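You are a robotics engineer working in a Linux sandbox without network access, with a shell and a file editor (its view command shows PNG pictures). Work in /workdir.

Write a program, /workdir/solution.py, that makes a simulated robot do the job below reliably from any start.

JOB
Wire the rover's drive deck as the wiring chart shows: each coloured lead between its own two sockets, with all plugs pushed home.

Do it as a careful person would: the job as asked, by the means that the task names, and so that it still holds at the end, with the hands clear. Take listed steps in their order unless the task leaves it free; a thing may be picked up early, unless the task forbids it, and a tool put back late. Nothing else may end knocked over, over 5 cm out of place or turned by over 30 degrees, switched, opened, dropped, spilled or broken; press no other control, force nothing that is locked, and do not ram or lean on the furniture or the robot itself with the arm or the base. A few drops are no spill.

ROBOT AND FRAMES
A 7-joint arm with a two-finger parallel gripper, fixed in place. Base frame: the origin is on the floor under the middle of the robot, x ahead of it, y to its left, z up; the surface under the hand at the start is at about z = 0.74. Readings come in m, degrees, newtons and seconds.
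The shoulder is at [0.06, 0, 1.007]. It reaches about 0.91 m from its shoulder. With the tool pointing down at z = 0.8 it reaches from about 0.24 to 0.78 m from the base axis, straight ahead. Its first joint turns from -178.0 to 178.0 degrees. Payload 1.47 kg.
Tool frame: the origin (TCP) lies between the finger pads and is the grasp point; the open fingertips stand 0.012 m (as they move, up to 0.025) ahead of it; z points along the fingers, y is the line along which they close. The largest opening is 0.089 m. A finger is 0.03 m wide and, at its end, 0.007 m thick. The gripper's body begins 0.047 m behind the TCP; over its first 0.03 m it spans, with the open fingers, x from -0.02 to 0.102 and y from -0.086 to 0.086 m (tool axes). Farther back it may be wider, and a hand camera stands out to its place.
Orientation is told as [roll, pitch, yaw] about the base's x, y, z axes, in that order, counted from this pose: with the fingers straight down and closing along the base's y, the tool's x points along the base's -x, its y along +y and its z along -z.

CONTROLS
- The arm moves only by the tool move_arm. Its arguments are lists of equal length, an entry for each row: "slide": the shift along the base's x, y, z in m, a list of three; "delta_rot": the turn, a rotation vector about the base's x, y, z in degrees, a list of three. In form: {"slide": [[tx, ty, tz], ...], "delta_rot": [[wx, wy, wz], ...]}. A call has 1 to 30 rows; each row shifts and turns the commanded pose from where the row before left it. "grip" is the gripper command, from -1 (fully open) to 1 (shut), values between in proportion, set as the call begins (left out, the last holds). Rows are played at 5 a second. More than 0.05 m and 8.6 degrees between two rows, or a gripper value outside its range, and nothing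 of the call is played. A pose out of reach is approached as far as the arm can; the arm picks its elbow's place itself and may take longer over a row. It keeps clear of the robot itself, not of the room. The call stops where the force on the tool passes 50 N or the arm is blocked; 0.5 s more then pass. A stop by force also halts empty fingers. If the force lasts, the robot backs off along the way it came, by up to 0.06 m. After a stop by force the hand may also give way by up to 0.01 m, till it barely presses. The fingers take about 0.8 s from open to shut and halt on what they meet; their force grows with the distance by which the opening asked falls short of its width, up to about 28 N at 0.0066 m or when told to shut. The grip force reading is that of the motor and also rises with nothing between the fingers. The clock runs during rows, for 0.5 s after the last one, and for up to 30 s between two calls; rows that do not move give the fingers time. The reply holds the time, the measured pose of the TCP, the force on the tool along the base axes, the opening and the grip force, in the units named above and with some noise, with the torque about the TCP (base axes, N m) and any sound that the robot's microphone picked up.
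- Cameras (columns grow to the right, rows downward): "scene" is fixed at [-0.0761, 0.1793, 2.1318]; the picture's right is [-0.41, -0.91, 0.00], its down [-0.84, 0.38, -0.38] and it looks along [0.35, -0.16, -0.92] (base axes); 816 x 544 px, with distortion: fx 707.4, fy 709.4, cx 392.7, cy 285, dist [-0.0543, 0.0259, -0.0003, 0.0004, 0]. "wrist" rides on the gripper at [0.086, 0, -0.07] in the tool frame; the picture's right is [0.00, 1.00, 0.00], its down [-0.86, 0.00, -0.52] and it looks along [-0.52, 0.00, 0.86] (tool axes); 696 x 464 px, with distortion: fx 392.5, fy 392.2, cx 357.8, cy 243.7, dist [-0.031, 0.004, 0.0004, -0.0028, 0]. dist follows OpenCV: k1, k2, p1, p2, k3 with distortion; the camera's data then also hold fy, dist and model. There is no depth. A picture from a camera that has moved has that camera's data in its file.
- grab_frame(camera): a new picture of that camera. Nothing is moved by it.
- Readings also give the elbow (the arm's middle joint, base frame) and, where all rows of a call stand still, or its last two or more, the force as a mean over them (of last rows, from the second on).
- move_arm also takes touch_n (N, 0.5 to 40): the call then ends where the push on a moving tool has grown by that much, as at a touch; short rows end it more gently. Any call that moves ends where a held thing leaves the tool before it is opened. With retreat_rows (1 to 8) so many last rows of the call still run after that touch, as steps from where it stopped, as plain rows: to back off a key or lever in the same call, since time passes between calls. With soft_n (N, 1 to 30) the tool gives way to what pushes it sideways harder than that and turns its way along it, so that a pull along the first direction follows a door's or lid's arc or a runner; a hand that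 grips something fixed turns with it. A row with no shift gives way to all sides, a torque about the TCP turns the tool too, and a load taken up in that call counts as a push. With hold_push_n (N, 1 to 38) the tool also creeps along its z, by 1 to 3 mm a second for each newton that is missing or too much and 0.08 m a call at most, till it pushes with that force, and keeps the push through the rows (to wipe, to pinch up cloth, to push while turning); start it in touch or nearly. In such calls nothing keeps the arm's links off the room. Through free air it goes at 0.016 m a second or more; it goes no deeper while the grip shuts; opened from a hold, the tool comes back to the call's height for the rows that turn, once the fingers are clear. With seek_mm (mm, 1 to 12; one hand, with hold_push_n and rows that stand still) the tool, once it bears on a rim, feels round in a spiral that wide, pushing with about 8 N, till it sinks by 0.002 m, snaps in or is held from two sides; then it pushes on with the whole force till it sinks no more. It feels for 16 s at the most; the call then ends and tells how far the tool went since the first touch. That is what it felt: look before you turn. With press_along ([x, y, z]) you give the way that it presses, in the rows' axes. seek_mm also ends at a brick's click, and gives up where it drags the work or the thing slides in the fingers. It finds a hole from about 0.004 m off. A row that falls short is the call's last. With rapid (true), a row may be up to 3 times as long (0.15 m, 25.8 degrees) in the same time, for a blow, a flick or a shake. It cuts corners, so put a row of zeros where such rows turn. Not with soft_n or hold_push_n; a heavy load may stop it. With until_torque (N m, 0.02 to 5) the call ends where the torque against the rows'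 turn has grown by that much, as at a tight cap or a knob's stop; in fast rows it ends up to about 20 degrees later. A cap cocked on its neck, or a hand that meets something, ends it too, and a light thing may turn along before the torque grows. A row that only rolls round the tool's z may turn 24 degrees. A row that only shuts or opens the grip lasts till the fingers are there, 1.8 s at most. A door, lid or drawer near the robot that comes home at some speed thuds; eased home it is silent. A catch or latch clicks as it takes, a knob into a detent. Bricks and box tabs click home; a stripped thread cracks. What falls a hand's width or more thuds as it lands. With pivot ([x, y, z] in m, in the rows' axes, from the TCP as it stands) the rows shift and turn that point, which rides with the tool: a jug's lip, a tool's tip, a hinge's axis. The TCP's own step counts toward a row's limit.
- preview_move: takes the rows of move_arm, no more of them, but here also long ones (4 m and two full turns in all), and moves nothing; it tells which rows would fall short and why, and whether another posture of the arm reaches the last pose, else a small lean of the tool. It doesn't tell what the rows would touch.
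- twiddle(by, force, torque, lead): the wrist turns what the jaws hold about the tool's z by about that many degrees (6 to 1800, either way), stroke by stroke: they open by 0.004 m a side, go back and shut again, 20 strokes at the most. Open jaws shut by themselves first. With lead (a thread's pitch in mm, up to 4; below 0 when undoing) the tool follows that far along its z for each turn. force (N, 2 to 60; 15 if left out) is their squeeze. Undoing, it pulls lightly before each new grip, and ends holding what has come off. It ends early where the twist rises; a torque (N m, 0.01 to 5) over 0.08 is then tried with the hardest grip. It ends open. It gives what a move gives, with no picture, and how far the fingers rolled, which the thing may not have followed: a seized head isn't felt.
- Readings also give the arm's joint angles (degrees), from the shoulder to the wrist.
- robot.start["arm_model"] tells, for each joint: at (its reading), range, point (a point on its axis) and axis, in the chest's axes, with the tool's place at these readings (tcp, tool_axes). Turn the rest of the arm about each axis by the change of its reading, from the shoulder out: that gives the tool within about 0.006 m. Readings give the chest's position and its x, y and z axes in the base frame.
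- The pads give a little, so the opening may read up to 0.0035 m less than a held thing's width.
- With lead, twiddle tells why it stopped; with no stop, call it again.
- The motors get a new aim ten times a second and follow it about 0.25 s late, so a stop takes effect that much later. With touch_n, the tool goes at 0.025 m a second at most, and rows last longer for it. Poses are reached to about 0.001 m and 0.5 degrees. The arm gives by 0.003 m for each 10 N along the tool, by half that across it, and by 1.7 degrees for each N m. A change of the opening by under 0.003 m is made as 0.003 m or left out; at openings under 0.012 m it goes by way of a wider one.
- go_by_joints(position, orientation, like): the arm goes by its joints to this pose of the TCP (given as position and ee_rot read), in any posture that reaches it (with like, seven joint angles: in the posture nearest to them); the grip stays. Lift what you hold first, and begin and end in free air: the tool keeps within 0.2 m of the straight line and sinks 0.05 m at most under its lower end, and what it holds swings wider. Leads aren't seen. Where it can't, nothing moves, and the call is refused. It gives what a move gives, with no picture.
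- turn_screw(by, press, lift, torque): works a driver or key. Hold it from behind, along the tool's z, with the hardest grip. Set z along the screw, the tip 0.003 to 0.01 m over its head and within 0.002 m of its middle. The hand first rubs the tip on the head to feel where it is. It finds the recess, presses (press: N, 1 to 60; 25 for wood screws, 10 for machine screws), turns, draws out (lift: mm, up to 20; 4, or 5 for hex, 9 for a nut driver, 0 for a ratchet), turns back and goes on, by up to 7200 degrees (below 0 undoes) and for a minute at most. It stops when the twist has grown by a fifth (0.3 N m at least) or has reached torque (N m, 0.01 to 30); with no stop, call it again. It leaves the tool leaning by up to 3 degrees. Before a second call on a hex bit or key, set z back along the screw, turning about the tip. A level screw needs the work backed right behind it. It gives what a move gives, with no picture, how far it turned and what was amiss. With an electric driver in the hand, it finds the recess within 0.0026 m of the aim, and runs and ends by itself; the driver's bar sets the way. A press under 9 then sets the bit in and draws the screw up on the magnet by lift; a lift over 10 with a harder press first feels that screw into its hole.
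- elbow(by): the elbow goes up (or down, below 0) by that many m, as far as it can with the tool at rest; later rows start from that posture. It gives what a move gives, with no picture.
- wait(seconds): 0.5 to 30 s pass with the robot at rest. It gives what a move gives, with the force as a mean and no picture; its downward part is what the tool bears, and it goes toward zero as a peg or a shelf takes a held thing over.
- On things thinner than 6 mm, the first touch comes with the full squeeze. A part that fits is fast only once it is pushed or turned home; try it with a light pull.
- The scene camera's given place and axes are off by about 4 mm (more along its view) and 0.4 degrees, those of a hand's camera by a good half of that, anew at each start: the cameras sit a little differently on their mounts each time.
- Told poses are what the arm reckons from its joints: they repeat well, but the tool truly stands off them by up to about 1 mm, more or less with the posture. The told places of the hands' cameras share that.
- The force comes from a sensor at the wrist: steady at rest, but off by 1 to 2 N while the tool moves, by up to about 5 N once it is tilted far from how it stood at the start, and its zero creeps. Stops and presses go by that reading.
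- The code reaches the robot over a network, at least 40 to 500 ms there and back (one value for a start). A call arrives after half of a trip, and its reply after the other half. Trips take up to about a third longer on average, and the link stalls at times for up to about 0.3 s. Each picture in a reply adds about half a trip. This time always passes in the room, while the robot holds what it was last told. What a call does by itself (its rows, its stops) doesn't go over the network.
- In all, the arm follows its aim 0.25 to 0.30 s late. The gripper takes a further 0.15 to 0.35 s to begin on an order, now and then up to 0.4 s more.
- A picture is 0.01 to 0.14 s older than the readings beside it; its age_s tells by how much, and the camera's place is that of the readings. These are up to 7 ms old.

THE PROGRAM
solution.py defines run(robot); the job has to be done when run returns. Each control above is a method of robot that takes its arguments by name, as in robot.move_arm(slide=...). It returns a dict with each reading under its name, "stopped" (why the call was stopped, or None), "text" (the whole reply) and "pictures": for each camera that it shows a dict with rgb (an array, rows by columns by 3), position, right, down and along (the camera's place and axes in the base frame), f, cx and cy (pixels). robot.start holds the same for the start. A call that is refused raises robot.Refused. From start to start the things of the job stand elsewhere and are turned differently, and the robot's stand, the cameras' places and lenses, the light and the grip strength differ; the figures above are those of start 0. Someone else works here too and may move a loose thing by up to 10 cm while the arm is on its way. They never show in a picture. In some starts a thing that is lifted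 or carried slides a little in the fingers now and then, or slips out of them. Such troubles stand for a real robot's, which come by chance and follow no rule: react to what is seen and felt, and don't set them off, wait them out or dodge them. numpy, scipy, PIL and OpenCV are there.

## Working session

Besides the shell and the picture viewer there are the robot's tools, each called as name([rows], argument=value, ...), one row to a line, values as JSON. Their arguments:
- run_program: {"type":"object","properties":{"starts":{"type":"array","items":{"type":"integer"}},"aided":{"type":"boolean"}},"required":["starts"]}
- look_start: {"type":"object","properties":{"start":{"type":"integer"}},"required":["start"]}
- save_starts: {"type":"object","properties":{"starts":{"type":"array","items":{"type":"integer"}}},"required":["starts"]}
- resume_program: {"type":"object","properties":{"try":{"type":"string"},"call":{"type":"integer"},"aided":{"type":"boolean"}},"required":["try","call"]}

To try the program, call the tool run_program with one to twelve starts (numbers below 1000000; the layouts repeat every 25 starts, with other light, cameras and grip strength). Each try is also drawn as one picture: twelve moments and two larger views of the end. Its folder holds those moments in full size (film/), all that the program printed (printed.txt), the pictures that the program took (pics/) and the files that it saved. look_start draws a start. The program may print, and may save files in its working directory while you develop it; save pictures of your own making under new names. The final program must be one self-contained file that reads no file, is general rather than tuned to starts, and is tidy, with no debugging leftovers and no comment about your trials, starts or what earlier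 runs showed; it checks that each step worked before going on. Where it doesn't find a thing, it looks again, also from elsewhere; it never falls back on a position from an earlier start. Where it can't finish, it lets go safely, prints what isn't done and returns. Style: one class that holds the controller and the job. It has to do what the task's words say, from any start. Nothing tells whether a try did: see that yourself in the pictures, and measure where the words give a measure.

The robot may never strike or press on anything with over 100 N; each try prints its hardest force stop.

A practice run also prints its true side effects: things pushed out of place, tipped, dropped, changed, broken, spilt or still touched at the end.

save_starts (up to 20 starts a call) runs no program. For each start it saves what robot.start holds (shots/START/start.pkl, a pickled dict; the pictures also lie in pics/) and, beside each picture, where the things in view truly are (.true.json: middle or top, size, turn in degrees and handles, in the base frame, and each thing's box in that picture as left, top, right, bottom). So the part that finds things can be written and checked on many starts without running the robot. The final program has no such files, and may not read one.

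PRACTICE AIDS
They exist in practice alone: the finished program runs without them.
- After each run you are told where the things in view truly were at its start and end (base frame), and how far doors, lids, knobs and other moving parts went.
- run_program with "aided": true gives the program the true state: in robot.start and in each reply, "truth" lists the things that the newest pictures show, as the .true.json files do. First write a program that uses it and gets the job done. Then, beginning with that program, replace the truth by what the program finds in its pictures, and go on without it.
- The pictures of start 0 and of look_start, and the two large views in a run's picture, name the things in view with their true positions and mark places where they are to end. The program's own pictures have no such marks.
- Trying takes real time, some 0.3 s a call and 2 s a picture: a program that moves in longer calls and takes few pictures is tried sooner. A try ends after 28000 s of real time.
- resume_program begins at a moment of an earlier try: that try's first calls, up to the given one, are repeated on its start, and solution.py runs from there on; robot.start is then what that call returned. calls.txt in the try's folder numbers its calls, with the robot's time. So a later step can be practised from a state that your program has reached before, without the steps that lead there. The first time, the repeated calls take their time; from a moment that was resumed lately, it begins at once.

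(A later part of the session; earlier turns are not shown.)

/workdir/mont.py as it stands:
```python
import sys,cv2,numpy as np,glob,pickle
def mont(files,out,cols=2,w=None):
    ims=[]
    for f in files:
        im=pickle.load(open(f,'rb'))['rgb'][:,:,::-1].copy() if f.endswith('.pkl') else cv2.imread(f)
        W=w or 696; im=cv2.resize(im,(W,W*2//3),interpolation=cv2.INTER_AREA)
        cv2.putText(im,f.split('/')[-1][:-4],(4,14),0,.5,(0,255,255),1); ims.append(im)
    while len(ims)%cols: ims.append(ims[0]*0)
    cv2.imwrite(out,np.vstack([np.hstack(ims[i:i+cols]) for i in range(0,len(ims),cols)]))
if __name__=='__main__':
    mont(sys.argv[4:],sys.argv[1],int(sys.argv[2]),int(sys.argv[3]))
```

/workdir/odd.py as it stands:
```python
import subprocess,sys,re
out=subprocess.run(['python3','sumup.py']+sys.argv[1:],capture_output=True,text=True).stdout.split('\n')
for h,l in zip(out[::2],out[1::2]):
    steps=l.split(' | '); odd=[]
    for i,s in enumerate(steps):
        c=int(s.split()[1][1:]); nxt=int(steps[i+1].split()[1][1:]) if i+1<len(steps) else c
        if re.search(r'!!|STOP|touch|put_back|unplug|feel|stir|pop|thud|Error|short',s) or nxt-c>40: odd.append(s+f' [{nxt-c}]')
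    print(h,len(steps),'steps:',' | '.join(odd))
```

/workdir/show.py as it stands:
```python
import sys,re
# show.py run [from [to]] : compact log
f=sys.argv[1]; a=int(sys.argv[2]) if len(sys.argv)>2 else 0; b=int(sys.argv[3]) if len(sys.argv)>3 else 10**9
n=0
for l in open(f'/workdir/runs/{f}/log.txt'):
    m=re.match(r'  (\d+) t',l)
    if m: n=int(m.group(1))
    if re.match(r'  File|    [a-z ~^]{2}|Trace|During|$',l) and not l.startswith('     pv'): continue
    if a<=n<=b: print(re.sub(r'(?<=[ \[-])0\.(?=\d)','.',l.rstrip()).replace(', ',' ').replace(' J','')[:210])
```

run_program(starts=[50,57,62,63,65,68,69,56,58,64,71,73])

```text
start 50: the program ran to its end; ended at 952 s after 511 calls; force stops 0; side effects: none; picture: runs/025_start50/film.png
truly, at the start (base frame, m): red lead middle [0.419, 0.299, 0.744]; red plug middle [0.283, 0.282, 0.748], turned -83.0 degrees; red plug middle [0.555, 0.316, 0.748], turned -83.0 degrees; yellow lead middle [0.437, -0.398, 0.744]; yellow plug middle [0.3, -0.401, 0.748], turned -89.0 degrees; yellow plug middle [0.573, -0.396, 0.748], turned -89.0 degrees; blue lead middle [0.362, 0.364, 0.744]; blue plug middle [0.225, 0.362, 0.748], turned -89.0 degrees; blue plug middle [0.499, 0.366, 0.748], turned -89.0 degrees; white lead middle [0.481, 0.17, 0.744]; white plug middle [0.346, 0.154, 0.748], turned -84.0 degrees; white plug middle [0.617, 0.186, 0.748], turned -83.0 degrees; green lead middle [0.375, -0.265, 0.744]; green plug middle [0.244, -0.236, 0.748], turned -110.0 degrees; green plug middle [0.512, -0.266, 0.748], turned -87.0 degrees; orange lead middle [0.407, 0.23, 0.744]
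truly, at the end (base frame, m): red lead middle [0.419, 0.066, 0.858]; red plug middle [0.405, 0.105, 0.786], turned -164.0 degrees; red plug middle [0.415, 0.014, 0.786], turned 169.0 degrees; yellow lead middle [0.441, -0.022, 0.848]; yellow plug middle [0.415, -0.033, 0.786], turned 12.0 degrees; yellow plug middle [0.483, -0.062, 0.786], turned -128.0 degrees; blue lead middle [0.366, -0.142, 0.847]; blue plug middle [0.307, -0.172, 0.786], turned -48.0 degrees; blue plug middle [0.415, -0.08, 0.786], turned 2.0 degrees; white lead middle [0.44, -0.168, 0.856]; white plug middle [0.483, -0.172, 0.786], turned 53.0 degrees; white plug middle [0.415, -0.127, 0.786], turned -36.0 degrees; green lead middle [0.435, 0.037, 0.857]; green plug middle [0.483, 0.048, 0.787], turned 126.0 degrees; green plug middle [0.375, 0.014, 0.786], turned 153.0 degrees; orange lead middle [0.334, 0.013, 0.857]
16 of 16 plugs are home.
16 {'snap': 16, 'pop': 0}

start 57: the program ran to its end; ended at 801 s after 441 calls; force stops 0; side effects: none; picture: runs/025_start57/film.png
truly, at the start (base frame, m): red lead middle [0.606, 0.334, 0.744]; red plug middle [0.47, 0.32, 0.748], turned -84.0 degrees; red plug middle [0.742, 0.348, 0.748], turned -84.0 degrees; yellow lead middle [0.657, -0.376, 0.744]; yellow plug middle [0.525, -0.411, 0.748], turned -76.0 degrees; yellow plug middle [0.788, -0.336, 0.748], turned -73.0 degrees; blue lead middle [0.528, 0.37, 0.744]; blue plug middle [0.392, 0.368, 0.748], turned -89.0 degrees; blue plug middle [0.665, 0.372, 0.748], turned -89.0 degrees; white lead middle [0.547, 0.2, 0.744]; white plug middle [0.41, 0.201, 0.748], turned -90.0 degrees; white plug middle [0.683, 0.199, 0.748], turned -90.0 degrees; green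 lead middle [0.535, -0.273, 0.744]; green plug middle [0.399, -0.255, 0.748], turned -97.0 degrees; green plug middle [0.67, -0.291, 0.748], turned -97.0 degrees; orange lead middle [0.614, 0.225, 0.744]
truly, at the end (base frame, m): red lead middle [0.568, 0.071, 0.855]; red plug middle [0.555, 0.106, 0.788], turned 177.0 degrees; red plug middle [0.565, 0.014, 0.786], turned 168.0 degrees; yellow lead middle [0.593, -0.019, 0.847]; yellow plug middle [0.633, -0.062, 0.786], turned 24.0 degrees; yellow plug middle [0.565, -0.033, 0.786], turned 177.0 degrees; blue lead middle [0.514, -0.136, 0.851]; blue plug middle [0.457, -0.172, 0.786], turned -37.0 degrees; blue plug middle [0.565, -0.08, 0.786], turned -11.0 degrees; white lead middle [0.599, -0.165, 0.858]; white plug middle [0.565, -0.127, 0.786], turned 150.0 degrees; white plug middle [0.633, -0.172, 0.786], turned 179.0 degrees; green lead middle [0.585, 0.03, 0.857]; green plug middle [0.633, 0.048, 0.786], turned 154.0 degrees; green plug middle [0.525, 0.014, 0.786], turned 138.0 degrees; orange lead middle [0.482, 0.002, 0.857]
16 of 16 plugs are home.
16 {'snap': 16, 'pop': 0}

start 62: the program ran to its end; ended at 760 s after 457 calls; force stops 0; side effects: none; picture: runs/025_start62/film.png
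truly, at the start (base frame, m): red lead middle [0.503, 0.151, 0.744]; red plug middle [0.373, 0.11, 0.748], turned -72.0 degrees; red plug middle [0.634, 0.193, 0.748], turned -73.0 degrees; yellow lead middle [0.42, -0.458, 0.744]; yellow plug middle [0.283, -0.457, 0.748], turned -90.0 degrees; yellow plug middle [0.557, -0.459, 0.748], turned -90.0 degrees; blue lead middle [0.436, 0.263, 0.744]; blue plug middle [0.301, 0.282, 0.748], turned -98.0 degrees; blue plug middle [0.572, 0.244, 0.748], turned -98.0 degrees; white lead middle [0.358, 0.125, 0.745]; white plug middle [0.224, 0.097, 0.748], turned -78.0 degrees; white plug middle [0.492, 0.15, 0.753], turned -80.0 degrees; green lead middle [0.38, -0.302, 0.744]; green plug middle [0.244, -0.292, 0.748], turned -95.0 degrees; green plug middle [0.517, -0.312, 0.748], turned -95.0 degrees; orange lead middle [0.492, 0.162, 0.746]
truly, at the end (base frame, m): red lead middle [0.406, 0.028, 0.852]; red plug middle [0.405, 0.055, 0.786], turned 175.0 degrees; red plug middle [0.415, -0.036, 0.786], turned 176.0 degrees; yellow lead middle [0.441, -0.075, 0.85]; yellow plug middle [0.483, -0.112, 0.786], turned 75.0 degrees; yellow plug middle [0.415, -0.083, 0.786], turned -177.0 degrees; blue lead middle [0.367, -0.195, 0.846]; blue plug middle [0.415, -0.13, 0.787], turned 177.0 degrees; blue plug middle [0.306, -0.222, 0.787], turned 138.0 degrees; white lead middle [0.436, -0.218, 0.854]; white plug middle [0.415, -0.177, 0.786], turned 138.0 degrees; white plug middle [0.483, -0.222, 0.786], turned -133.0 degrees; green lead middle [0.435, 0.003, 0.847]; green plug middle [0.483, -0.002, 0.786], turned 30.0 degrees; green plug middle [0.375, -0.036, 0.786], turned 145.0 degrees; orange lead middle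 [0.327, -0.041, 0.854]
16 of 16 plugs are home.
16 {'snap': 16, 'pop': 0}

start 63: the program ran to its end; ended at 977 s after 649 calls; force stops 2, the hardest at 83 N; side effects: none; picture: runs/025_start63/film.png
truly, at the start (base frame, m): red lead middle [0.538, 0.351, 0.744]; red plug middle [0.402, 0.36, 0.748], turned -94.0 degrees; red plug middle [0.675, 0.341, 0.748], turned -94.0 degrees; yellow lead middle [0.584, -0.343, 0.744]; yellow plug middle [0.447, -0.335, 0.748], turned -94.0 degrees; yellow plug middle [0.72, -0.352, 0.748], turned -94.0 degrees; blue lead middle [0.527, 0.413, 0.744]; blue plug middle [0.39, 0.412, 0.748], turned -90.0 degrees; blue plug middle [0.664, 0.413, 0.748], turned -90.0 degrees; white lead middle [0.482, 0.228, 0.744]; white plug middle [0.345, 0.23, 0.748], turned -91.0 degrees; white plug middle [0.619, 0.226, 0.748], turned -91.0 degrees; green lead middle [0.483, -0.21, 0.744]; green plug middle [0.348, -0.187, 0.748], turned -101.0 degrees; green plug middle [0.618, -0.232, 0.748], turned -100.0 degrees; orange lead middle [0.5, 0.282, 0.744]
truly, at the end (base frame, m): red lead middle [0.522, 0.119, 0.855]; red plug middle [0.505, 0.155, 0.786], turned -178.0 degrees; red plug middle [0.515, 0.064, 0.787], turned 171.0 degrees; yellow lead middle [0.541, 0.021, 0.852]; yellow plug middle [0.515, 0.017, 0.786], turned 2.0 degrees; yellow plug middle [0.583, -0.012, 0.786], turned -46.0 degrees; blue lead middle [0.469, -0.092, 0.848]; blue plug middle [0.407, -0.121, 0.787], turned -49.0 degrees; blue plug middle [0.515, -0.03, 0.786], turned -6.0 degrees; white lead middle [0.543, -0.118, 0.856]; white plug middle [0.515, -0.077, 0.786], turned 140.0 degrees; white plug middle [0.583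, -0.122, 0.786], turned -147.0 degrees; green lead middle [0.537, 0.079, 0.856]; green plug middle [0.583, 0.098, 0.786], turned 160.0 degrees; green plug middle [0.475, 0.064, 0.786], turned 145.0 degrees; orange lead middle [0.441, 0.071, 0.855]
16 of 16 plugs are home.
16 {'snap': 16, 'pop': 0}

start 65: the program ran to its end; ended at 1015 s after 508 calls; force stops 0; side effects: none; picture: runs/025_start65/film.png
truly, at the start (base frame, m): red lead middle [0.528, 0.316, 0.744]; red plug middle [0.391, 0.316, 0.748], turned -90.0 degrees; red plug middle [0.665, 0.316, 0.748], turned -90.0 degrees; yellow lead middle [0.446, -0.366, 0.745]; yellow plug middle [0.324, -0.428, 0.748], turned -61.0 degrees; yellow plug middle [0.572, -0.312, 0.748], turned -69.0 degrees; blue lead middle [0.373, 0.404, 0.744]; blue plug middle [0.508, 0.383, 0.748], turned -99.0 degrees; white lead middle [0.396, 0.206, 0.744]; white plug middle [0.259, 0.204, 0.748], turned -89.0 degrees; white plug middle [0.534, 0.201, 0.748], turned -96.0 degrees; green lead middle [0.377, -0.221, 0.744]; green plug middle [0.242, -0.238, 0.748], turned -83.0 degrees; green plug middle [0.513, -0.205, 0.748], turned -83.0 degrees; orange lead middle [0.381, 0.274, 0.744]; orange plug middle [0.517, 0.285, 0.748], turned -86.0 degrees
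truly, at the end (base frame, m): red lead middle [0.416, 0.12, 0.856]; red plug middle [0.415, 0.064, 0.786], turned -4.0 degrees; red plug middle [0.405, 0.155, 0.786], turned 9.0 degrees; yellow lead middle [0.44, 0.022, 0.848]; yellow plug middle [0.484, -0.013, 0.787], turned 119.0 degrees; yellow plug middle [0.415, 0.017, 0.786], turned -177.0 degrees; blue lead middle [0.369, -0.092, 0.848]; blue plug middle [0.415, -0.03, 0.786], turned 173.0 degrees; blue plug middle [0.307, -0.122, 0.787], turned 141.0 degrees; white lead middle [0.443, -0.114, 0.86]; white plug middle [0.483, -0.122, 0.786], turned 30.0 degrees; white plug middle [0.415, -0.077, 0.788], turned -43.0 degrees; green lead middle [0.435, 0.086, 0.857]; green plug middle [0.375, 0.064, 0.786], turned -30.0 degrees; green plug middle [0.483, 0.098, 0.787], turned -48.0 degrees; orange lead middle [0.339, 0.072, 0.854]
16 of 16 plugs are home.
16 {'snap': 16, 'pop': 0}

start 68: the program ran to its end; ended at 884 s after 445 calls; force stops 1, the hardest at 65 N; side effects: none; picture: runs/025_start68/film.png
truly, at the start (base frame, m): red lead middle [0.474, 0.216, 0.744]; red plug middle [0.339, 0.194, 0.748], turned -82.0 degrees; red plug middle [0.609, 0.236, 0.748], turned -85.0 degrees; yellow lead middle [0.372, -0.516, 0.744]; yellow plug middle [0.235, -0.512, 0.748], turned -92.0 degrees; yellow plug middle [0.508, -0.522, 0.748], turned -92.0 degrees; blue lead middle [0.389, 0.258, 0.744]; blue plug middle [0.257, 0.291, 0.748], turned -99.0 degrees; blue plug middle [0.519, 0.214, 0.748], turned -110.0 degrees; white lead middle [0.46, 0.091, 0.746]; white plug middle [0.326, 0.06, 0.748], turned -76.0 degrees; white plug middle [0.594, 0.115, 0.748], turned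 -81.0 degrees; green lead middle [0.403, -0.387, 0.744]; green plug middle [0.267, -0.401, 0.748], turned -84.0 degrees; green plug middle [0.539, -0.373, 0.748], turned -84.0 degrees; orange lead middle [0.405, 0.093, 0.744]
truly, at the end (base frame, m): red lead middle [0.401, -0.029, 0.857]; red plug middle [0.405, 0.005, 0.786], turned 180.0 degrees; red plug middle [0.415, -0.086, 0.786], turned -148.0 degrees; yellow lead middle [0.441, -0.124, 0.849]; yellow plug middle [0.483, -0.162, 0.786], turned 68.0 degrees; yellow plug middle [0.415, -0.133, 0.786], turned 176.0 degrees; blue lead middle [0.371, -0.242, 0.847]; blue plug middle [0.415, -0.18, 0.786], turned -148.0 degrees; blue plug middle [0.307, -0.272, 0.786], turned 134.0 degrees; white lead middle [0.448, -0.266, 0.858]; white plug middle [0.483, -0.272, 0.786], turned 43.0 degrees; white plug middle [0.415, -0.227, 0.786], turned -5.0 degrees; green lead middle [0.432, -0.055, 0.855]; green plug middle [0.375, -0.086, 0.786], turned -29.0 degrees; green plug middle [0.483, -0.052, 0.786], turned -67.0 degrees; orange lead middle [0.325, -0.103, 0.853]
16 of 16 plugs are home.
16 {'snap': 16, 'pop': 0}

start 69: the program ran to its end; ended at 906 s after 483 calls; force stops 0; side effects: none; picture: runs/025_start69/film.png
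truly, at the start (base frame, m): red lead middle [0.549, 0.349, 0.744]; red plug middle [0.413, 0.354, 0.748], turned -92.0 degrees; red plug middle [0.686, 0.344, 0.748], turned -92.0 degrees; yellow lead middle [0.569, -0.385, 0.744]; yellow plug middle [0.438, -0.348, 0.748], turned -106.0 degrees; yellow plug middle [0.701, -0.422, 0.748], turned -106.0 degrees; blue lead middle [0.551, 0.422, 0.744]; blue plug middle [0.417, 0.397, 0.748], turned -79.0 degrees; blue plug middle [0.685, 0.447, 0.748], turned -79.0 degrees; white lead middle [0.515, 0.256, 0.744]; white plug middle [0.378, 0.258, 0.748], turned -91.0 degrees; white plug middle [0.651, 0.255, 0.748], turned -91.0 degrees; green lead middle [0.461, -0.209, 0.744]; green plug middle [0.326, -0.191, 0.748], turned -98.0 degrees; green plug middle [0.597, -0.227, 0.748], turned -98.0 degrees; orange lead middle [0.481, 0.301, 0.744]
truly, at the end (base frame, m): red lead middle [0.515, 0.121, 0.856]; red plug middle [0.505, 0.155, 0.786], turned -176.0 degrees; red plug middle [0.515, 0.064, 0.786], turned 175.0 degrees; yellow lead middle [0.542, 0.029, 0.848]; yellow plug middle [0.583, -0.012, 0.786], turned 45.0 degrees; yellow plug middle [0.515, 0.018, 0.787], turned -178.0 degrees; blue lead middle [0.47, -0.096, 0.843]; blue plug middle [0.407, -0.122, 0.786], turned -49.0 degrees; blue plug middle [0.515, -0.03, 0.786], turned -4.0 degrees; white lead middle [0.542, -0.12, 0.856]; white plug middle [0.583, -0.123, 0.787], turned 31.0 degrees; white plug middle [0.515, -0.077, 0.786], turned -40.0 degrees; green lead middle [0.535, 0.096, 0.854]; green plug middle [0.583, 0.098, 0.786], turned 70.0 degrees; green plug middle [0.475, 0.064, 0.786], turned 145.0 degrees; orange lead middle [0.427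, 0.052, 0.854]
16 of 16 plugs are home.
16 {'snap': 16, 'pop': 0}

start 56: the program ran to its end; ended at 766 s after 441 calls; force stops 0; side effects: none; picture: runs/025_start56/film.png
truly, at the start (base frame, m): red lead middle [0.493, 0.299, 0.744]; red plug middle [0.357, 0.294, 0.748], turned -88.0 degrees; red plug middle [0.63, 0.305, 0.748], turned -88.0 degrees; yellow lead middle [0.551, -0.409, 0.744]; yellow plug middle [0.417, -0.436, 0.748], turned -79.0 degrees; yellow plug middle [0.685, -0.382, 0.748], turned -79.0 degrees; blue lead middle [0.6, 0.33, 0.744]; blue plug middle [0.466, 0.355, 0.748], turned -101.0 degrees; blue plug middle [0.735, 0.305, 0.748], turned -101.0 degrees; white lead middle [0.554, 0.185, 0.744]; white plug middle [0.418, 0.181, 0.748], turned -85.0 degrees; white plug middle [0.691, 0.179, 0.748], turned -94.0 degrees; green lead middle [0.51, -0.266, 0.744]; green plug middle [0.374, -0.271, 0.748], turned -88.0 degrees; green plug middle [0.647, -0.262, 0.748], turned -88.0 degrees; orange lead middle [0.469, 0.221, 0.744]
truly, at the end (base frame, m): red lead middle [0.519, 0.066, 0.858]; red plug middle [0.505, 0.105, 0.786], turned -165.0 degrees; red plug middle [0.515, 0.014, 0.787], turned 164.0 degrees; yellow lead middle [0.542, -0.023, 0.851]; yellow plug middle [0.515, -0.033, 0.786], turned 11.0 degrees; yellow plug middle [0.583, -0.062, 0.786], turned -141.0 degrees; blue lead middle [0.474, -0.14, 0.847]; blue plug middle [0.515, -0.08, 0.786], turned -130.0 degrees; blue plug middle [0.407, -0.172, 0.786], turned 140.0 degrees; white lead middle [0.543, -0.166, 0.858]; white plug middle [0.583, -0.172, 0.786], turned 10.0 degrees; white plug middle [0.515, -0.127, 0.786],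 turned -30.0 degrees; green lead middle [0.534, 0.038, 0.857]; green plug middle [0.475, 0.014, 0.786], turned -27.0 degrees; green plug middle [0.583, 0.048, 0.786], turned -41.0 degrees; orange lead middle [0.436, 0.012, 0.857]
16 of 16 plugs are home.
16 {'snap': 16, 'pop': 0}

start 58: the program ran to its end; ended at 716 s after 444 calls; force stops 0; side effects: none; picture: runs/025_start58/film.png
truly, at the start (base frame, m): red lead middle [0.516, 0.308, 0.744]; red plug middle [0.38, 0.301, 0.748], turned -87.0 degrees; red plug middle [0.653, 0.314, 0.748], turned -87.0 degrees; yellow lead middle [0.598, -0.418, 0.744]; yellow plug middle [0.461, -0.419, 0.748], turned -89.0 degrees; yellow plug middle [0.735, -0.416, 0.748], turned -89.0 degrees; blue lead middle [0.471, 0.381, 0.744]; blue plug middle [0.336, 0.367, 0.748], turned -84.0 degrees; blue plug middle [0.607, 0.396, 0.748], turned -84.0 degrees; white lead middle [0.507, 0.182, 0.744]; white plug middle [0.371, 0.193, 0.748], turned -94.0 degrees; white plug middle [0.643, 0.172, 0.748], turned -94.0 degrees; green lead middle [0.572, -0.261, 0.744]; green plug middle [0.435, -0.262, 0.748], turned -89.0 degrees; green plug middle [0.708, -0.259, 0.748], turned -89.0 degrees; orange lead middle [0.472, 0.252, 0.744]
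truly, at the end (base frame, m): red lead middle [0.518, 0.071, 0.855]; red plug middle [0.515, 0.014, 0.786], turned -12.0 degrees; red plug middle [0.505, 0.105, 0.786], turned 12.0 degrees; yellow lead middle [0.543, -0.021, 0.848]; yellow plug middle [0.583, -0.062, 0.786], turned 38.0 degrees; yellow plug middle [0.515, -0.033, 0.786], turned 178.0 degrees; blue lead middle [0.474, -0.14, 0.848]; blue plug middle [0.515, -0.08, 0.786], turned -130.0 degrees; blue plug middle [0.407, -0.172, 0.786], turned 140.0 degrees; white lead middle [0.547, -0.169, 0.856]; white plug middle [0.515, -0.127, 0.786], turned 150.0 degrees; white plug middle [0.583, -0.173, 0.787], turned -168.0 degrees; green lead middle [0.534, 0.049, 0.854]; green plug middle [0.583, 0.048, 0.786], turned 50.0 degrees; green plug middle [0.475, 0.014, 0.787], turned 136.0 degrees; orange lead middle [0.441, 0.019, 0.856]
16 of 16 plugs are home.
16 {'snap': 16, 'pop': 0}

start 64: the program ran to its end; ended at 818 s after 440 calls; force stops 0; side effects: none; picture: runs/025_start64/film.png
truly, at the start (base frame, m): red lead middle [0.379, 0.349, 0.744]; red plug middle [0.244, 0.366, 0.748], turned -97.0 degrees; red plug middle [0.515, 0.332, 0.748], turned -97.0 degrees; yellow lead middle [0.474, -0.379, 0.744]; yellow plug middle [0.61, -0.373, 0.748], turned -89.0 degrees; blue lead middle [0.356, 0.397, 0.744]; blue plug middle [0.219, 0.401, 0.748], turned -92.0 degrees; blue plug middle [0.492, 0.392, 0.748], turned -92.0 degrees; white lead middle [0.367, 0.246, 0.744]; white plug middle [0.23, 0.25, 0.748], turned -91.0 degrees; white plug middle [0.503, 0.243, 0.748], turned -91.0 degrees; green lead middle [0.429, -0.21, 0.744]; green plug middle [0.293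, -0.225, 0.748], turned -84.0 degrees; green plug middle [0.565, -0.195, 0.748], turned -84.0 degrees; orange lead middle [0.484, 0.312, 0.744]; orange plug middle [0.348, 0.292, 0.748], turned -82.0 degrees
truly, at the end (base frame, m): red lead middle [0.407, 0.122, 0.855]; red plug middle [0.415, 0.064, 0.786], turned -3.0 degrees; red plug middle [0.405, 0.155, 0.786], turned -6.0 degrees; yellow lead middle [0.442, 0.03, 0.847]; yellow plug middle [0.483, -0.012, 0.787], turned 28.0 degrees; yellow plug middle [0.415, 0.017, 0.786], turned -176.0 degrees; blue lead middle [0.37, -0.092, 0.846]; blue plug middle [0.415, -0.029, 0.787], turned 174.0 degrees; blue plug middle [0.307, -0.122, 0.787], turned 139.0 degrees; white lead middle [0.439, -0.117, 0.856]; white plug middle [0.415, -0.077, 0.786], turned 137.0 degrees; white plug middle [0.482, -0.121, 0.787], turned -135.0 degrees; green lead middle [0.433, 0.084, 0.858]; green plug middle [0.483, 0.097, 0.787], turned 147.0 degrees; green plug middle [0.375, 0.064, 0.786], turned 148.0 degrees; orange lead middle [0.326, 0.052, 0.853]
16 of 16 plugs are home.
16 {'snap': 16, 'pop': 0}

start 71: the program ran to its end; ended at 787 s after 442 calls; force stops 0; side effects: none; picture: runs/025_start71/film.png
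truly, at the start (base frame, m): red lead middle [0.453, 0.285, 0.744]; red plug middle [0.316, 0.287, 0.748], turned -91.0 degrees; red plug middle [0.59, 0.282, 0.748], turned -91.0 degrees; yellow lead middle [0.561, -0.374, 0.744]; yellow plug middle [0.431, -0.417, 0.748], turned -72.0 degrees; yellow plug middle [0.69, -0.331, 0.748], turned -72.0 degrees; blue lead middle [0.429, 0.378, 0.744]; blue plug middle [0.294, 0.4, 0.748], turned -100.0 degrees; blue plug middle [0.564, 0.355, 0.748], turned -100.0 degrees; white lead middle [0.425, 0.167, 0.744]; white plug middle [0.288, 0.174, 0.748], turned -93.0 degrees; white plug middle [0.561, 0.161, 0.748], turned -93.0 degrees; green lead middle [0.55, -0.286, 0.744]; green plug middle [0.414, -0.294, 0.748], turned -86.0 degrees; green plug middle [0.687, -0.277, 0.748], turned -86.0 degrees; orange lead middle [0.468, 0.203, 0.744]
truly, at the end (base frame, m): red lead middle [0.465, 0.069, 0.857]; red plug middle [0.465, 0.014, 0.786], turned -8.0 degrees; red plug middle [0.455, 0.104, 0.787], turned -1.0 degrees; yellow lead middle [0.492, -0.022, 0.848]; yellow plug middle [0.533, -0.062, 0.786], turned 68.0 degrees; yellow plug middle [0.465, -0.033, 0.786], turned 176.0 degrees; blue lead middle [0.418, -0.146, 0.845]; blue plug middle [0.357, -0.172, 0.786], turned -134.0 degrees; blue plug middle [0.465, -0.08, 0.786], turned -13.0 degrees; white lead middle [0.491, -0.171, 0.853]; white plug middle [0.465, -0.127, 0.786], turned 146.0 degrees; white plug middle [0.533, -0.171, 0.787], turned -139.0 degrees; green lead middle [0.484, 0.043, 0.856]; green plug middle [0.534, 0.048, 0.787], turned 111.0 degrees; green plug middle [0.425, 0.014, 0.786], turned 139.0 degrees; orange lead middle [0.378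, 0.001, 0.855]
16 of 16 plugs are home.
16 {'snap': 16, 'pop': 0}

start 73: the program ran to its end; ended at 1023 s after 539 calls; force stops 0; side effects: none; picture: runs/025_start73/film.png
truly, at the start (base frame, m): red lead middle [0.602, 0.425, 0.744]; red plug middle [0.481, 0.489, 0.748], turned -117.0 degrees; red plug middle [0.724, 0.363, 0.748], turned -116.0 degrees; yellow lead middle [0.601, -0.29, 0.744]; yellow plug middle [0.464, -0.282, 0.748], turned -93.0 degrees; yellow plug middle [0.737, -0.297, 0.748], turned -93.0 degrees; blue lead middle [0.476, 0.476, 0.744]; blue plug middle [0.347, 0.52, 0.748], turned -111.0 degrees; blue plug middle [0.609, 0.445, 0.748], turned -99.0 degrees; white lead middle [0.464, 0.265, 0.745]; white plug middle [0.329, 0.242, 0.748], turned -84.0 degrees; white plug middle [0.598, 0.292, 0.748], turned -80.0 degrees; green lead middle [0.488, -0.163, 0.744]; green plug middle [0.352, -0.145, 0.748], turned -97.0 degrees; green plug middle [0.623, -0.18, 0.748], turned -97.0 degrees; orange lead middle [0.537, 0.269, 0.744]
truly, at the end (base frame, m): red lead middle [0.511, 0.17, 0.857]; red plug middle [0.505, 0.204, 0.787], turned 174.0 degrees; red plug middle [0.515, 0.114, 0.786], turned -180.0 degrees; yellow lead middle [0.539, 0.071, 0.849]; yellow plug middle [0.583, 0.038, 0.786], turned 143.0 degrees; yellow plug middle [0.515, 0.067, 0.787], turned -172.0 degrees; blue lead middle [0.469, -0.046, 0.844]; blue plug middle [0.407, -0.072, 0.786], turned -42.0 degrees; blue plug middle [0.515, 0.02, 0.787], turned -1.0 degrees; white lead middle [0.543, -0.073, 0.852]; white plug middle [0.515, -0.027, 0.786], turned 146.0 degrees; white plug middle [0.583, -0.072, 0.786],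 turned -143.0 degrees; green lead middle [0.533, 0.148, 0.854]; green plug middle [0.583, 0.148, 0.786], turned 60.0 degrees; green plug middle [0.475, 0.114, 0.787], turned 148.0 degrees; orange lead middle [0.434, 0.106, 0.858]
16 of 16 plugs are home.
16 {'snap': 16, 'pop': 0}
```

```bash
cd /workdir && python3 odd.py 025
```

```text
== 025_start50 t 951 17 steps: pur c235 >RM rock_home snap(c282) [52] | gre c363 touch(c400) !!take:fingers did not close on the plug(c403,p69) [40]
== 025_start56 t 765 16 steps: 
== 025_start57 t 801 16 steps: 
== 025_start58 t 716 16 steps: 
== 025_start62 t 760 16 steps: red c18 thud(c36) >1 snap [27]
== 025_start63 t 977 22 steps: pur c209 STOP(c217) STOP(c223) !!take:fingers did not close on the plug(c224,p42) [15] | pur c224 STOP(c236) !!take:hand did not get where it was going(c237,p45) [13] | pur c237 touch(c250) STOP(c252) !!take:fingers did not close on the plug(c253,p48) [16] | gre c386 touch(c423) !!take:fingers did not close on the plug(c426,p75) [40] | whi c456 !!bring_second:socket is out of reach(c469,p82) [13] | whi c469 !!bring_second:socket is out of reach(c469,p82) [0] | whi c469 put_back touch(c566) short(c570) short(c571) >LF snap [126]
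== 025_start64 t 817 16 steps: 
== 025_start65 t 1015 17 steps: pur c213 >7 sw14 feel_tip rock_home snap(c258) [49] | gre c361 touch(c398) !!take:fingers did not close on the plug(c401,p67) [40]
== 025_start68 t 884 17 steps: pur c204 STOP(c215) !!take:hand did not get where it was going(c216,p42) [12]
== 025_start69 t 906 17 steps: yel c207 >2 sw13 feel_tip touch(c244) snap [42] | gre c349 touch(c360) !!take:fingers did not close on the plug(c363,p61) [14] | whi c394 >LF feel_tip snap [35]
== 025_start71 t 787 16 steps: 
== 025_start73 t 1023 18 steps: whi c71 >4 sw14 feel_tip feel_tip !!plug_in:plug did not go home(c119,p21) [48] | whi c119 >4 touch(c125) sw19 feel_tip feel_tip !!plug_in:plug did not go home(c153,p22) [34] | whi c153 put_back >4 rock_home snap(c183) [34]
```

```bash
cd /workdir && python3 show.py 025_start63 209 266 | cut -c1-250
```

```text
  209 t370 mo6  [.5130 -.0007 1.0137] [-87.7 -15.0] F [.6 .3 .2] M [-.04 .1 .02] .026 .1
wire_end [purple] call 209
take [purple] call 209
  210 t371 go0  [.5349 -.2703 1.1694] [-90.1 17.7] F [.0 -.3 .7] M [.07 -.01 -.01] .026 .0 [-12 11 -12 74 -14 88 66]
   pic 40
 find_plugs -> [[[.6717 -.4421 .7505 5.4 -9.3 -11.2] [.3987 -.4536 .7481 183.7 .0010 .0058]] shot]
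  214 t376 mo18 grip=0.4151 [.6424 -.3242 .9081] [5.3 42.2] F [.4 .2 .5] M [-.01 .1 -.02] .026 .0 [-50 26 19 106 50 23 -82]
   pic 41
   refit True [.6721 -.4413 .7481 3.6 -.0821 -.0075] .5s
  217 t379 mo5 grip=0.4151 [.6281 -.4385 .8331] [3.9 59.2] F [-.5 2.3 .0] M [-.03 .08 -.19] .0256 .0  stopped in row 5: the force on the tool passed its limit at 50 N (the readings are from after the stop); the
   pic 42
   refit True [.6726 -.4409 .7481 3.4 -.0863 -.0035] .6s
  220 t381 mo3 grip=0.4151 [.6428 -.4398 .7949] [3.0 60.0] F [-2.3 6.8 1.6] M [-.25 .11 -.45] .0252 .1
  221 t384 mo3 touc=8 [.6532 -.4450 .7664] [3.9 60.2] F [.2 .6 .7] M [-.04 .11 -.07] .026 .1
  222 t387 mo10 hold=6 grip=-1.0000 [.6627 -.4301 .7599] [4.8 60.8] F [4.7 15.0 5.7] M [-.32 .09 -.31] .0861 .1
  223 t389 mo4  [.6271 -.4256 .7854] [5.1 60.8] F [1.0 2.6 1.4] M [-.18 .15 -.08] .088 .0  stopped in row 4: the arm was blocked (hand on something outside); the commanded pose is now the measured one
  224 t391 mo1 grip=0.4151 [.6256 -.4273 .7848] [4.7 59.9] F [.4 .9 .6] M [-.07 .11 -.11] .0264 .2
take !! the fingers did not close on the plug
wire_end !! the fingers did not close on the plug
wire_end [purple] call 224
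take [purple] call 224
  225 t393 mo8  [.6254 -.4275 1.0129] [5.0 30.1] F [.7 .1 .3] M [.01 .13 -.01] .0264 .1
  226 t396 go0  [.5344 -.2695 1.1697] [-90.0 18.2] F [-.1 -.5 .9] M [.15 .0 .0] .0264 .1 [-13 10 -11 75 -15 88 66]
   pic 43
 find_plugs -> [[[.3991 -.4529 .7481 183.9 -.0034 .0054] [.6716 -.4416 .7504 5.0 -8.5 -11.3]] shot]
  230 t402 mo18 grip=0.4151 [.6453 -.3239 .9091] [5.1 41.8] F [.5 .4 .7] M [-.04 .14 -.03] .0264 .0 [-50 27 21 105 47 22 -79]
   pic 44
   refit True [.6722 -.4413 .7481 3.3 -.0640 -.0116] .4s
  233 t404 mo5 grip=0.4151 [.6556 -.4423 .8397] [3.3 40.1] F [.3 .2 .8] M [-.02 .12 -.03] .0264 .1
   pic 45
   refit True [.6727 -.4409 .7481 3.3 -.0229 -.0057] .8s
  236 t407 mo3 grip=0.4151 [.6577 -.4423 .8324] [3.3 40.2] F [-.2 1.9 2.2] M [-.17 .13 -.11] .0264 .1  stopped in row 3: the force on the tool passed its limit at 83 N (the readings are from after the stop); th
  237 t409 mo8 soft=3 [.6576 -.4427 .8325] [3.2 40.2] F [.2 .2 1.0] M [-.03 .12 -.02] .0264 .1
take !! the hand did not get where it was going
wire_end !! the hand did not get where it was going
wire_end [purple] call 237
take [purple] call 237
  238 t411 mo6  [.6579 -.4426 1.0127] [3.5 29.9] F [.3 .0 .6] M [.01 .1 .01] .0264 .1
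  239 t414 go0  [.5347 -.2693 1.1695] [-90.2 18.1] F [-.3 -.5 .9] M [.13 -.03 .01] .0264 .0 [-11 10 -14 75 -14 88 66]
   pic 46
 find_plugs -> [[[.3992 -.4530 .7481 183.8 -.0021 .0058] [.6721 -.4419 .7506 5.2 -10.0 -11.9]] shot]
  243 t419 mo18 grip=0.4151 [.6450 -.3241 .9098] [5.3 37.9] F [.4 .1 .6] M [.0 .11 -.01] .0264 .2 [-45 26 14 104 41 26 -72]
   pic 47
   refit True [.6724 -.4413 .7481 3.5 -.0771 -.0099] .4s
  246 t422 mo5 grip=0.4151 [.6718 -.4406 .8378] [3.7 28.1] F [.6 -.2 .7] M [.03 .15 .01] .0264 .1
   pic 48
   refit True [.6727 -.4409 .7481 3.0 -.0300 -.0044] .7s
  249 t424 mo3 grip=0.4151 [.6663 -.4399 .7990] [3.1 27.9] F [.9 2.3 .5] M [-.05 .13 -.02] .026 .0
  250 t426 mo3 touc=8 [.6653 -.4404 .7945] [2.9 27.8] F [-1.2 4.2 1.1] M [-.19 .07 -.21] .026 .1  stopped in row 1: the force on the tool changed by as much as was asked; the commanded pose now lies on the row'
  251 t430 mo10 hold=6 grip=-1.0000 [.6755 -.4207 .7691] [3.1 27.7] F [1.2 28.2 5.7] M [-2.08 .4 -.79] .0868 .0
  252 t432 mo4  [.6724 -.4127 .7862] [3.5 26.3] F [-.4 7.1 4.0] M [-.68 .15 -.24] .0888 .0  stopped in row 4: the arm was blocked (hand on something outside); the commanded pose is now the measured one
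  253 t433 mo1 grip=0.4151 [.6697 -.4169 .7871] [4.2 26.3] F [.7 -1.2 3.4] M [-.09 .14 .0] .026 .8
take !! the fingers did not close on the plug
wire_end !! the fingers did not close on the plug
wire_end [purple] call 253
take [purple] call 253
  254 t436 mo7  [.6698 -.4153 1.0103] [4.2 26.2] F [.6 -.1 .4] M [.02 .13 .01] .026 .1
  255 t439 go0  [.5350 -.2702 1.1697] [-90.0 18.1] F [.1 -.7 1.0] M [.16 .02 -.01] .026 .1 [-10 10 -14 75 -14 88 66]
   pic 49
 find_plugs -> [[[.3988 -.4531 .7481 184.1 .0025 .0060] [.6708 -.4245 .7481 9.6 -.0021 -.0058]] shot]
  259 t444 mo19 grip=0.4151 [.6315 -.3087 .9065] [9.3 41.9] F [.7 .2 .3] M [-.02 .12 -.01] .026 .0 [-46 24 14 108 54 27 -88]
   pic 50
   refit True [.6706 -.4233 .7481 10.3 -.0775 -.0072] .5s
  262 t448 mo5 grip=0.4151 [.6275 -.4313 .8313] [10.6 60.1] F [.3 .4 .6] M [-.04 .12 -.05] .026 .3
   pic 51
   refit True [.6709 -.4229 .7481 11.2 -.1369 -.0012] .8s
  265 t451 mo3 grip=0.4151 [.6445 -.4286 .7956] [11.0 56.2] F [.4 .5 .6] M [-.04 .12 -.05] .026 .0
  266 t453 mo3 touc=8 [.6528 -.4263 .7669] [11.5 56.2] F [.4 .1 1.3] M [-.05 .14 -.02] .026 .0
```

```bash
cd /workdir && python3 show.py 025_start68 204 232 | cut -c1-250; R=runs/025_start63; S=runs/025_start68; python3 mont.py v/a.png 4 480 $R/q040.png $R/q041.png $R/q042.png $R/q044.png $R/q045.png $R/q047.png $R/q048.png $R/q050.png $S/q040.png $S/q041.png $S/q042.png $S/q045.png
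```

```text
  204 t412 mo6  [.4137 -.1515 1.0113] [-94.2 -14.9] F [.0 .0 -.3] M [.0 -.01 -.01] .026 .0
wire_end [purple] call 204
take [purple] call 204
  205 t415 go0  [.4357 -.4203 1.1688] [-89.8 18.0] F [-.1 .2 -.3] M [-.05 -.02 -.01] .026 .1 [-29 9 -16 77 -10 81 46]
   pic 40
 find_plugs -> [[[.2268 -.5931 .7472 178.9 .0014 .0051] [.5006 -.6052 .7471 -1.7 .0083 -.0055]] shot]
  209 t422 mo18 grip=0.4151 [.2429 -.4733 .9068] [178.7 41.9] F [-.2 -.2 -.2] M [.02 -.01 -.03] .026 .0 [-33 32 -27 92 -21 83 129]
   pic 41
   refit True [.2263 -.5926 .7471 179.0 -.0068 .0035] .4s
  212 t426 mo5 grip=0.4151 [.2521 -.5928 .8379] [178.9 46.1] F [-.2 -.3 -.4] M [.04 .0 -.04] .026 .1
   pic 42
   refit True [.2261 -.5924 .7472 178.8 -.0284 -.0024] .7s
  215 t429 mo3 grip=0.4151 [.2528 -.5995 .8306] [179.6 44.0] F [1.0 2.3 2.8] M [-.18 -.08 .12] .026 .2  stopped in row 3: the force on the tool passed its limit at 65 N (the readings are from after the stop); t
  216 t431 mo8 soft=3 [.2516 -.5980 .8307] [179.6 44.0] F [-.1 -.2 1.3] M [-.07 -.03 -.02] .0232 .4
take !! the hand did not get where it was going
wire_end !! the hand did not get where it was going
wire_end [purple] call 216
take [purple] call 216
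  217 t433 mo6  [.2428 -.5694 1.0115] [179.7 30.2] F [-.2 .0 -.1] M [-.01 -.02 -.01] .0228 .2
  218 t436 go0  [.4351 -.4197 1.1685] [-90.2 18.1] F [-.1 .3 -.2] M [-.06 -.03 .0] .0228 .0 [-34 9 -10 77 -12 81 47]
   pic 43
 find_plugs -> [[[.5003 -.6050 .7471 -1.7 .0028 -.0057] [.2266 -.5929 .7471 179.0 -.0059 .0050]] shot]
  222 t442 mo18 grip=0.4151 [.2421 -.4740 .9081] [179.2 40.0] F [-.1 .0 -.2] M [-.02 -.01 .0] .026 .0 [-34 30 -26 94 -21 82 129]
   pic 44
   refit True [.2263 -.5924 .7471 179.0 -.0369 .0062] .4s
  225 t445 mo5 grip=0.4151 [.2423 -.5931 .8379] [179.1 40.0] F [.2 -.2 -.2] M [.01 .03 -.02] .026 .0
   pic 45
   refit True [.2262 -.5924 .7472 178.9 .0129 .0004] .7s
  228 t448 mo3 grip=0.4151 [.2410 -.5928 .7988] [178.7 39.9] F [-.1 -.2 .1] M [.01 -.04 -.02] .026 .2
  229 t451 mo3 touc=8 [.2399 -.5928 .7694] [178.7 40.0] F [-.1 .7 1.4] M [-.01 .03 .02] .026 .1
  230 t452 mo1 grip=1.0000 [.2401 -.5924 .7695] [178.7 40.0] F [.6 1.6 3.1] M [-.01 .05 -.01] .016 28.0
  231 t454 mo2  [.2393 -.5930 .8086] [179.2 40.0] F [-.1 -.1 -.5] M [.01 .0 -.01] .016 27.7
bring_first [7] call 231
 lay_ways -> [-112.1 -116.1 -108.1 -104.1]
```

View /workdir/v/a.png

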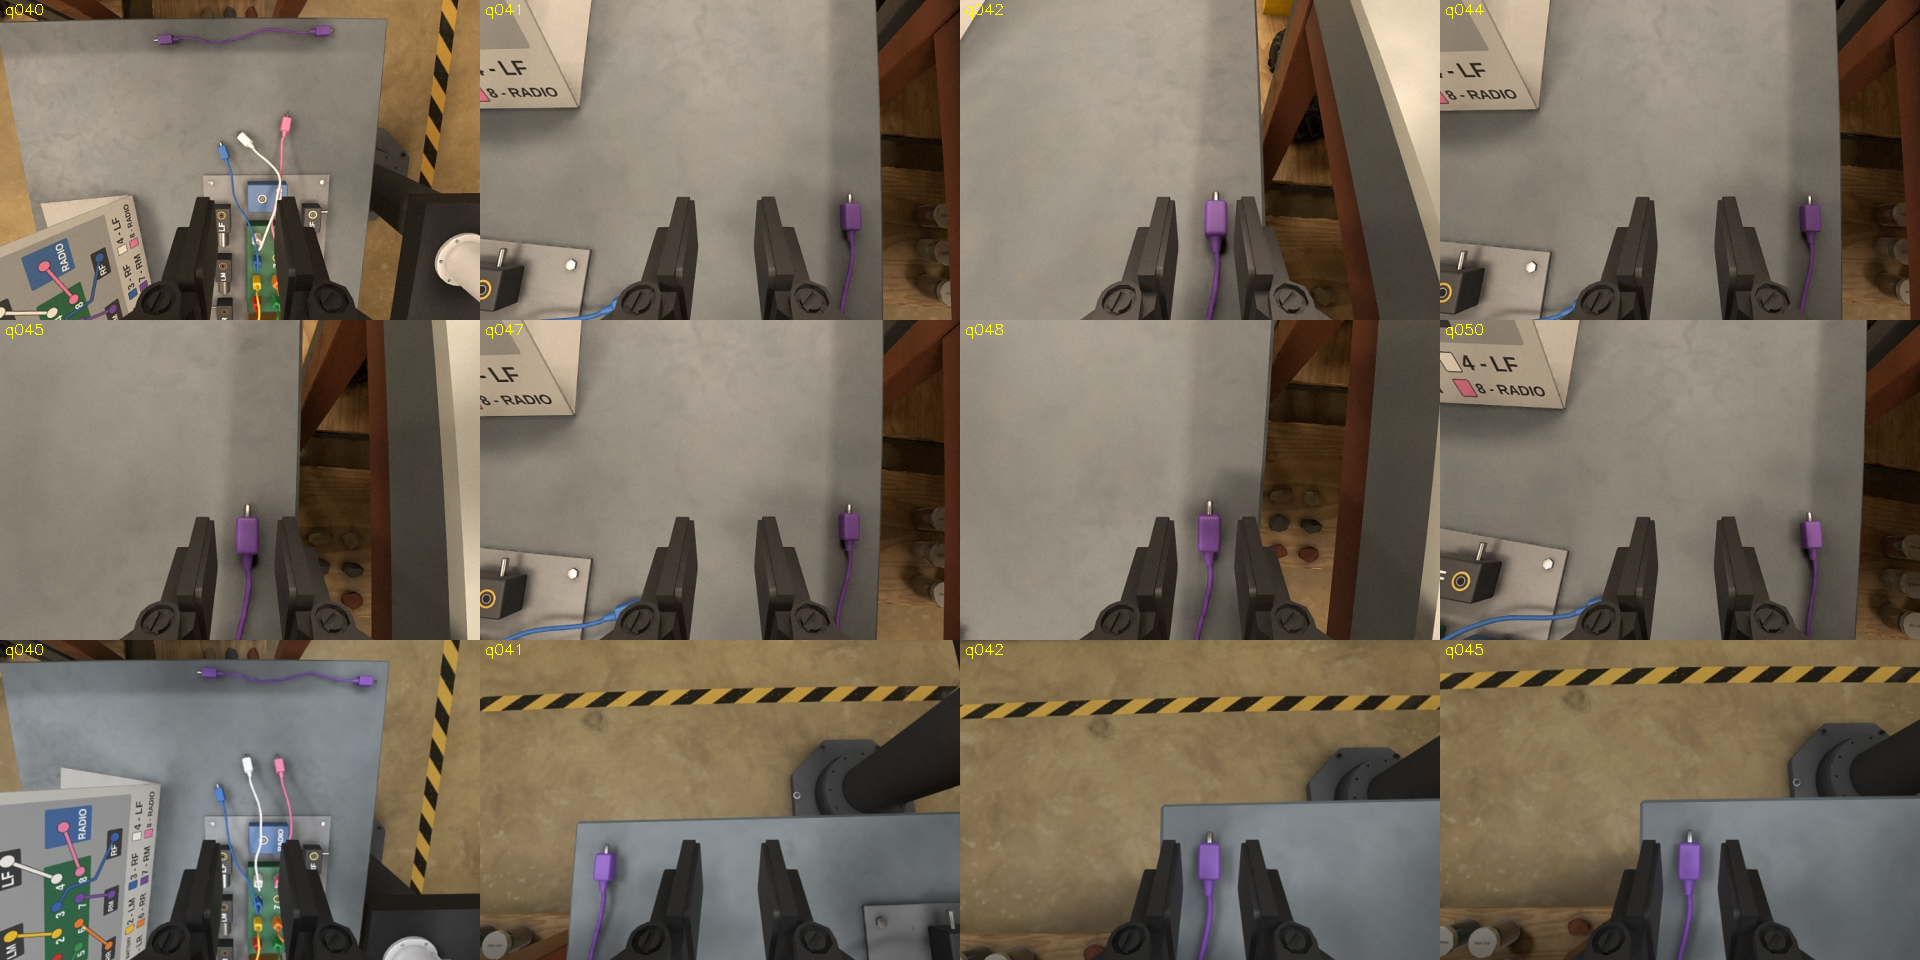

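```bash
cd /workdir && for a in "025_start50 363 404" "025_start63 386 427" "025_start65 361 402" "025_start69 349 364"; do python3 show.py $a | grep -E "pic|touc|refit" | cut -c1-135; echo; done; A=runs/025_start50; B=runs/025_start63; C=runs/025_start65; D=runs/025_start69; python3 mont.py v/a.png 4 480 $A/q064.png $A/q065.png $A/q069.png $A/q072.png $B/q070.png $B/q071.png $B/q075.png $B/q078.png $C/q063.png $C/q067.png $D/q061.png $D/q064.png
```

```text
   pic 63
   pic 64
   refit True [.3529 .2246 .7549 114.8 18.4 15.6] .4s
   pic 65
   refit True [.3513 .2241 .7506 114.8 20.3 5.0] .5s
  376 t720 mo2 touc=4 [.3271 .2564 .7676] [114.8 8.1] F [.0 -.1 .1] M [-.01 .01 .0] .0 22.6
  377 t723 mo3 touc=8 [.3707 .2770 .7676] [114.8 8.1] F [-.1 -.1 .0] M [.0 -.01 .0] .0 22.2
   pic 66
   refit True [.3512 .2244 .7506 114.7 20.5 5.0] .4s
   pic 67
   refit True [.3516 .2245 .7515 114.6 20.4 3.6] .5s
  389 t738 mo2 touc=4 [.3284 .2575 .7672] [114.4 7.9] F [-.2 -.1 .3] M [.0 -.02 .0] .0 22.6
  390 t741 mo3 touc=8 [.3726 .2768 .7672] [114.8 7.9] F [-.1 .0 .2] M [-.01 -.01 .0] .0 22.6
   pic 68
   refit True [.3517 .2244 .7516 114.6 20.4 3.7] .4s
   pic 69
   refit True [.3515 .2244 .7511 114.6 20.4 4.1] .4s
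  400 t753 mo3 touc=8 [.3577 .2141 .7846] [114.7 39.7] F [.7 .3 1.2] M [-.1 .02 .04] .026 .5  stopped in row 2: the force on the tool c

   pic 69
   pic 70
   refit True [.4558 .2752 .7622 107.1 -4.1 25.5] .4s
   pic 71
   refit True [.4535 .2726 .7530 115.0 20.5 3.3] .9s
  399 t698 mo2 touc=4 [.4294 .3057 .7684] [115.0 7.8] F [.1 -.3 .1] M [.06 .02 .0] .0 22.6
  400 t701 mo3 touc=8 [.4732 .3257 .7687] [115.0 7.8] F [.2 -.2 .0] M [.05 .04 -.01] .0 22.8
   pic 72
   refit True [.4535 .2726 .7528 115.0 20.6 2.9] .5s
   pic 73
   refit True [.4533 .2728 .7528 114.9 20.3 3.5] .5s
  412 t714 mo2 touc=4 [.4291 .3061 .7692] [115.0 8.0] F [.2 -.1 .0] M [.03 .05 .0] .0 22.0
  413 t717 mo3 touc=8 [.4731 .3266 .7695] [115.0 8.0] F [.1 -.3 -.1] M [.06 .03 -.01] .0 22.9
   pic 74
   refit True [.4533 .2728 .7531 114.9 20.2 3.3] .5s
   pic 75
   refit True [.4535 .2729 .7534 114.9 20.4 3.0] .5s
  423 t728 mo3 touc=8 [.4601 .2639 .7850] [115.1 39.9] F [.0 -.2 1.3] M [-.01 .03 .04] .026 .1  stopped in row 3: the force on the tool

   pic 61
   pic 62
   refit True [.3505 .2707 .7496 116.3 14.0 16.6] .3s
   pic 63
   refit True [.3507 .2714 .7496 117.0 18.0 3.9] .5s
  374 t761 mo2 touc=4 [.3254 .3031 .7683] [117.1 7.9] F [.1 -.4 .0] M [.04 .0 .01] .0 22.8
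  375 t764 mo3 touc=8 [.3683 .3240 .7678] [117.0 8.4] F [-.2 -.4 -.1] M [.04 -.02 -.01] .0 22.6
   pic 64
   refit True [.3509 .2712 .7495 117.1 18.0 3.9] .4s
   pic 65
   refit True [.3507 .2712 .7493 117.1 17.6 4.0] .3s
  387 t780 mo2 touc=4 [.3251 .3037 .7679] [117.2 7.7] F [.0 -.4 -.1] M [.05 .01 .01] .0 22.6
  388 t784 mo3 touc=8 [.3679 .3257 .7673] [116.7 8.2] F [.0 -.5 .3] M [.04 .0 .0] .0 22.8
   pic 66
   refit True [.3506 .2713 .7495 117.1 18.1 4.0] .4s
   pic 67
   refit True [.3509 .2714 .7497 117.0 18.8 3.4] .4s
  398 t796 mo3 touc=8 [.3565 .2599 .7841] [117.0 41.1] F [-.8 -1.6 2.6] M [-.02 -.09 -.05] .0258 .0  stopped in row 2: the force on the

   pic 59
   pic 60
   refit True [.4550 .2567 .7530 135.8 14.1 -5.3] .3s
   pic 61
   refit True [.4551 .2565 .7527 136.2 15.6 -28.5] .7s
  360 t668 mo3 touc=8 [.4683 .2469 .7806] [136.3 44.1] F [-.4 -.1 .6] M [-.04 -.03 .0] .0287 .1  stopped in row 3: the force on the too
  364 t681 mo5 touc=4 [.4194 .2906 .9323] [136.0 44.5] F [-.2 .0 .2] M [-.04 -.01 .0] .0261 .1
```

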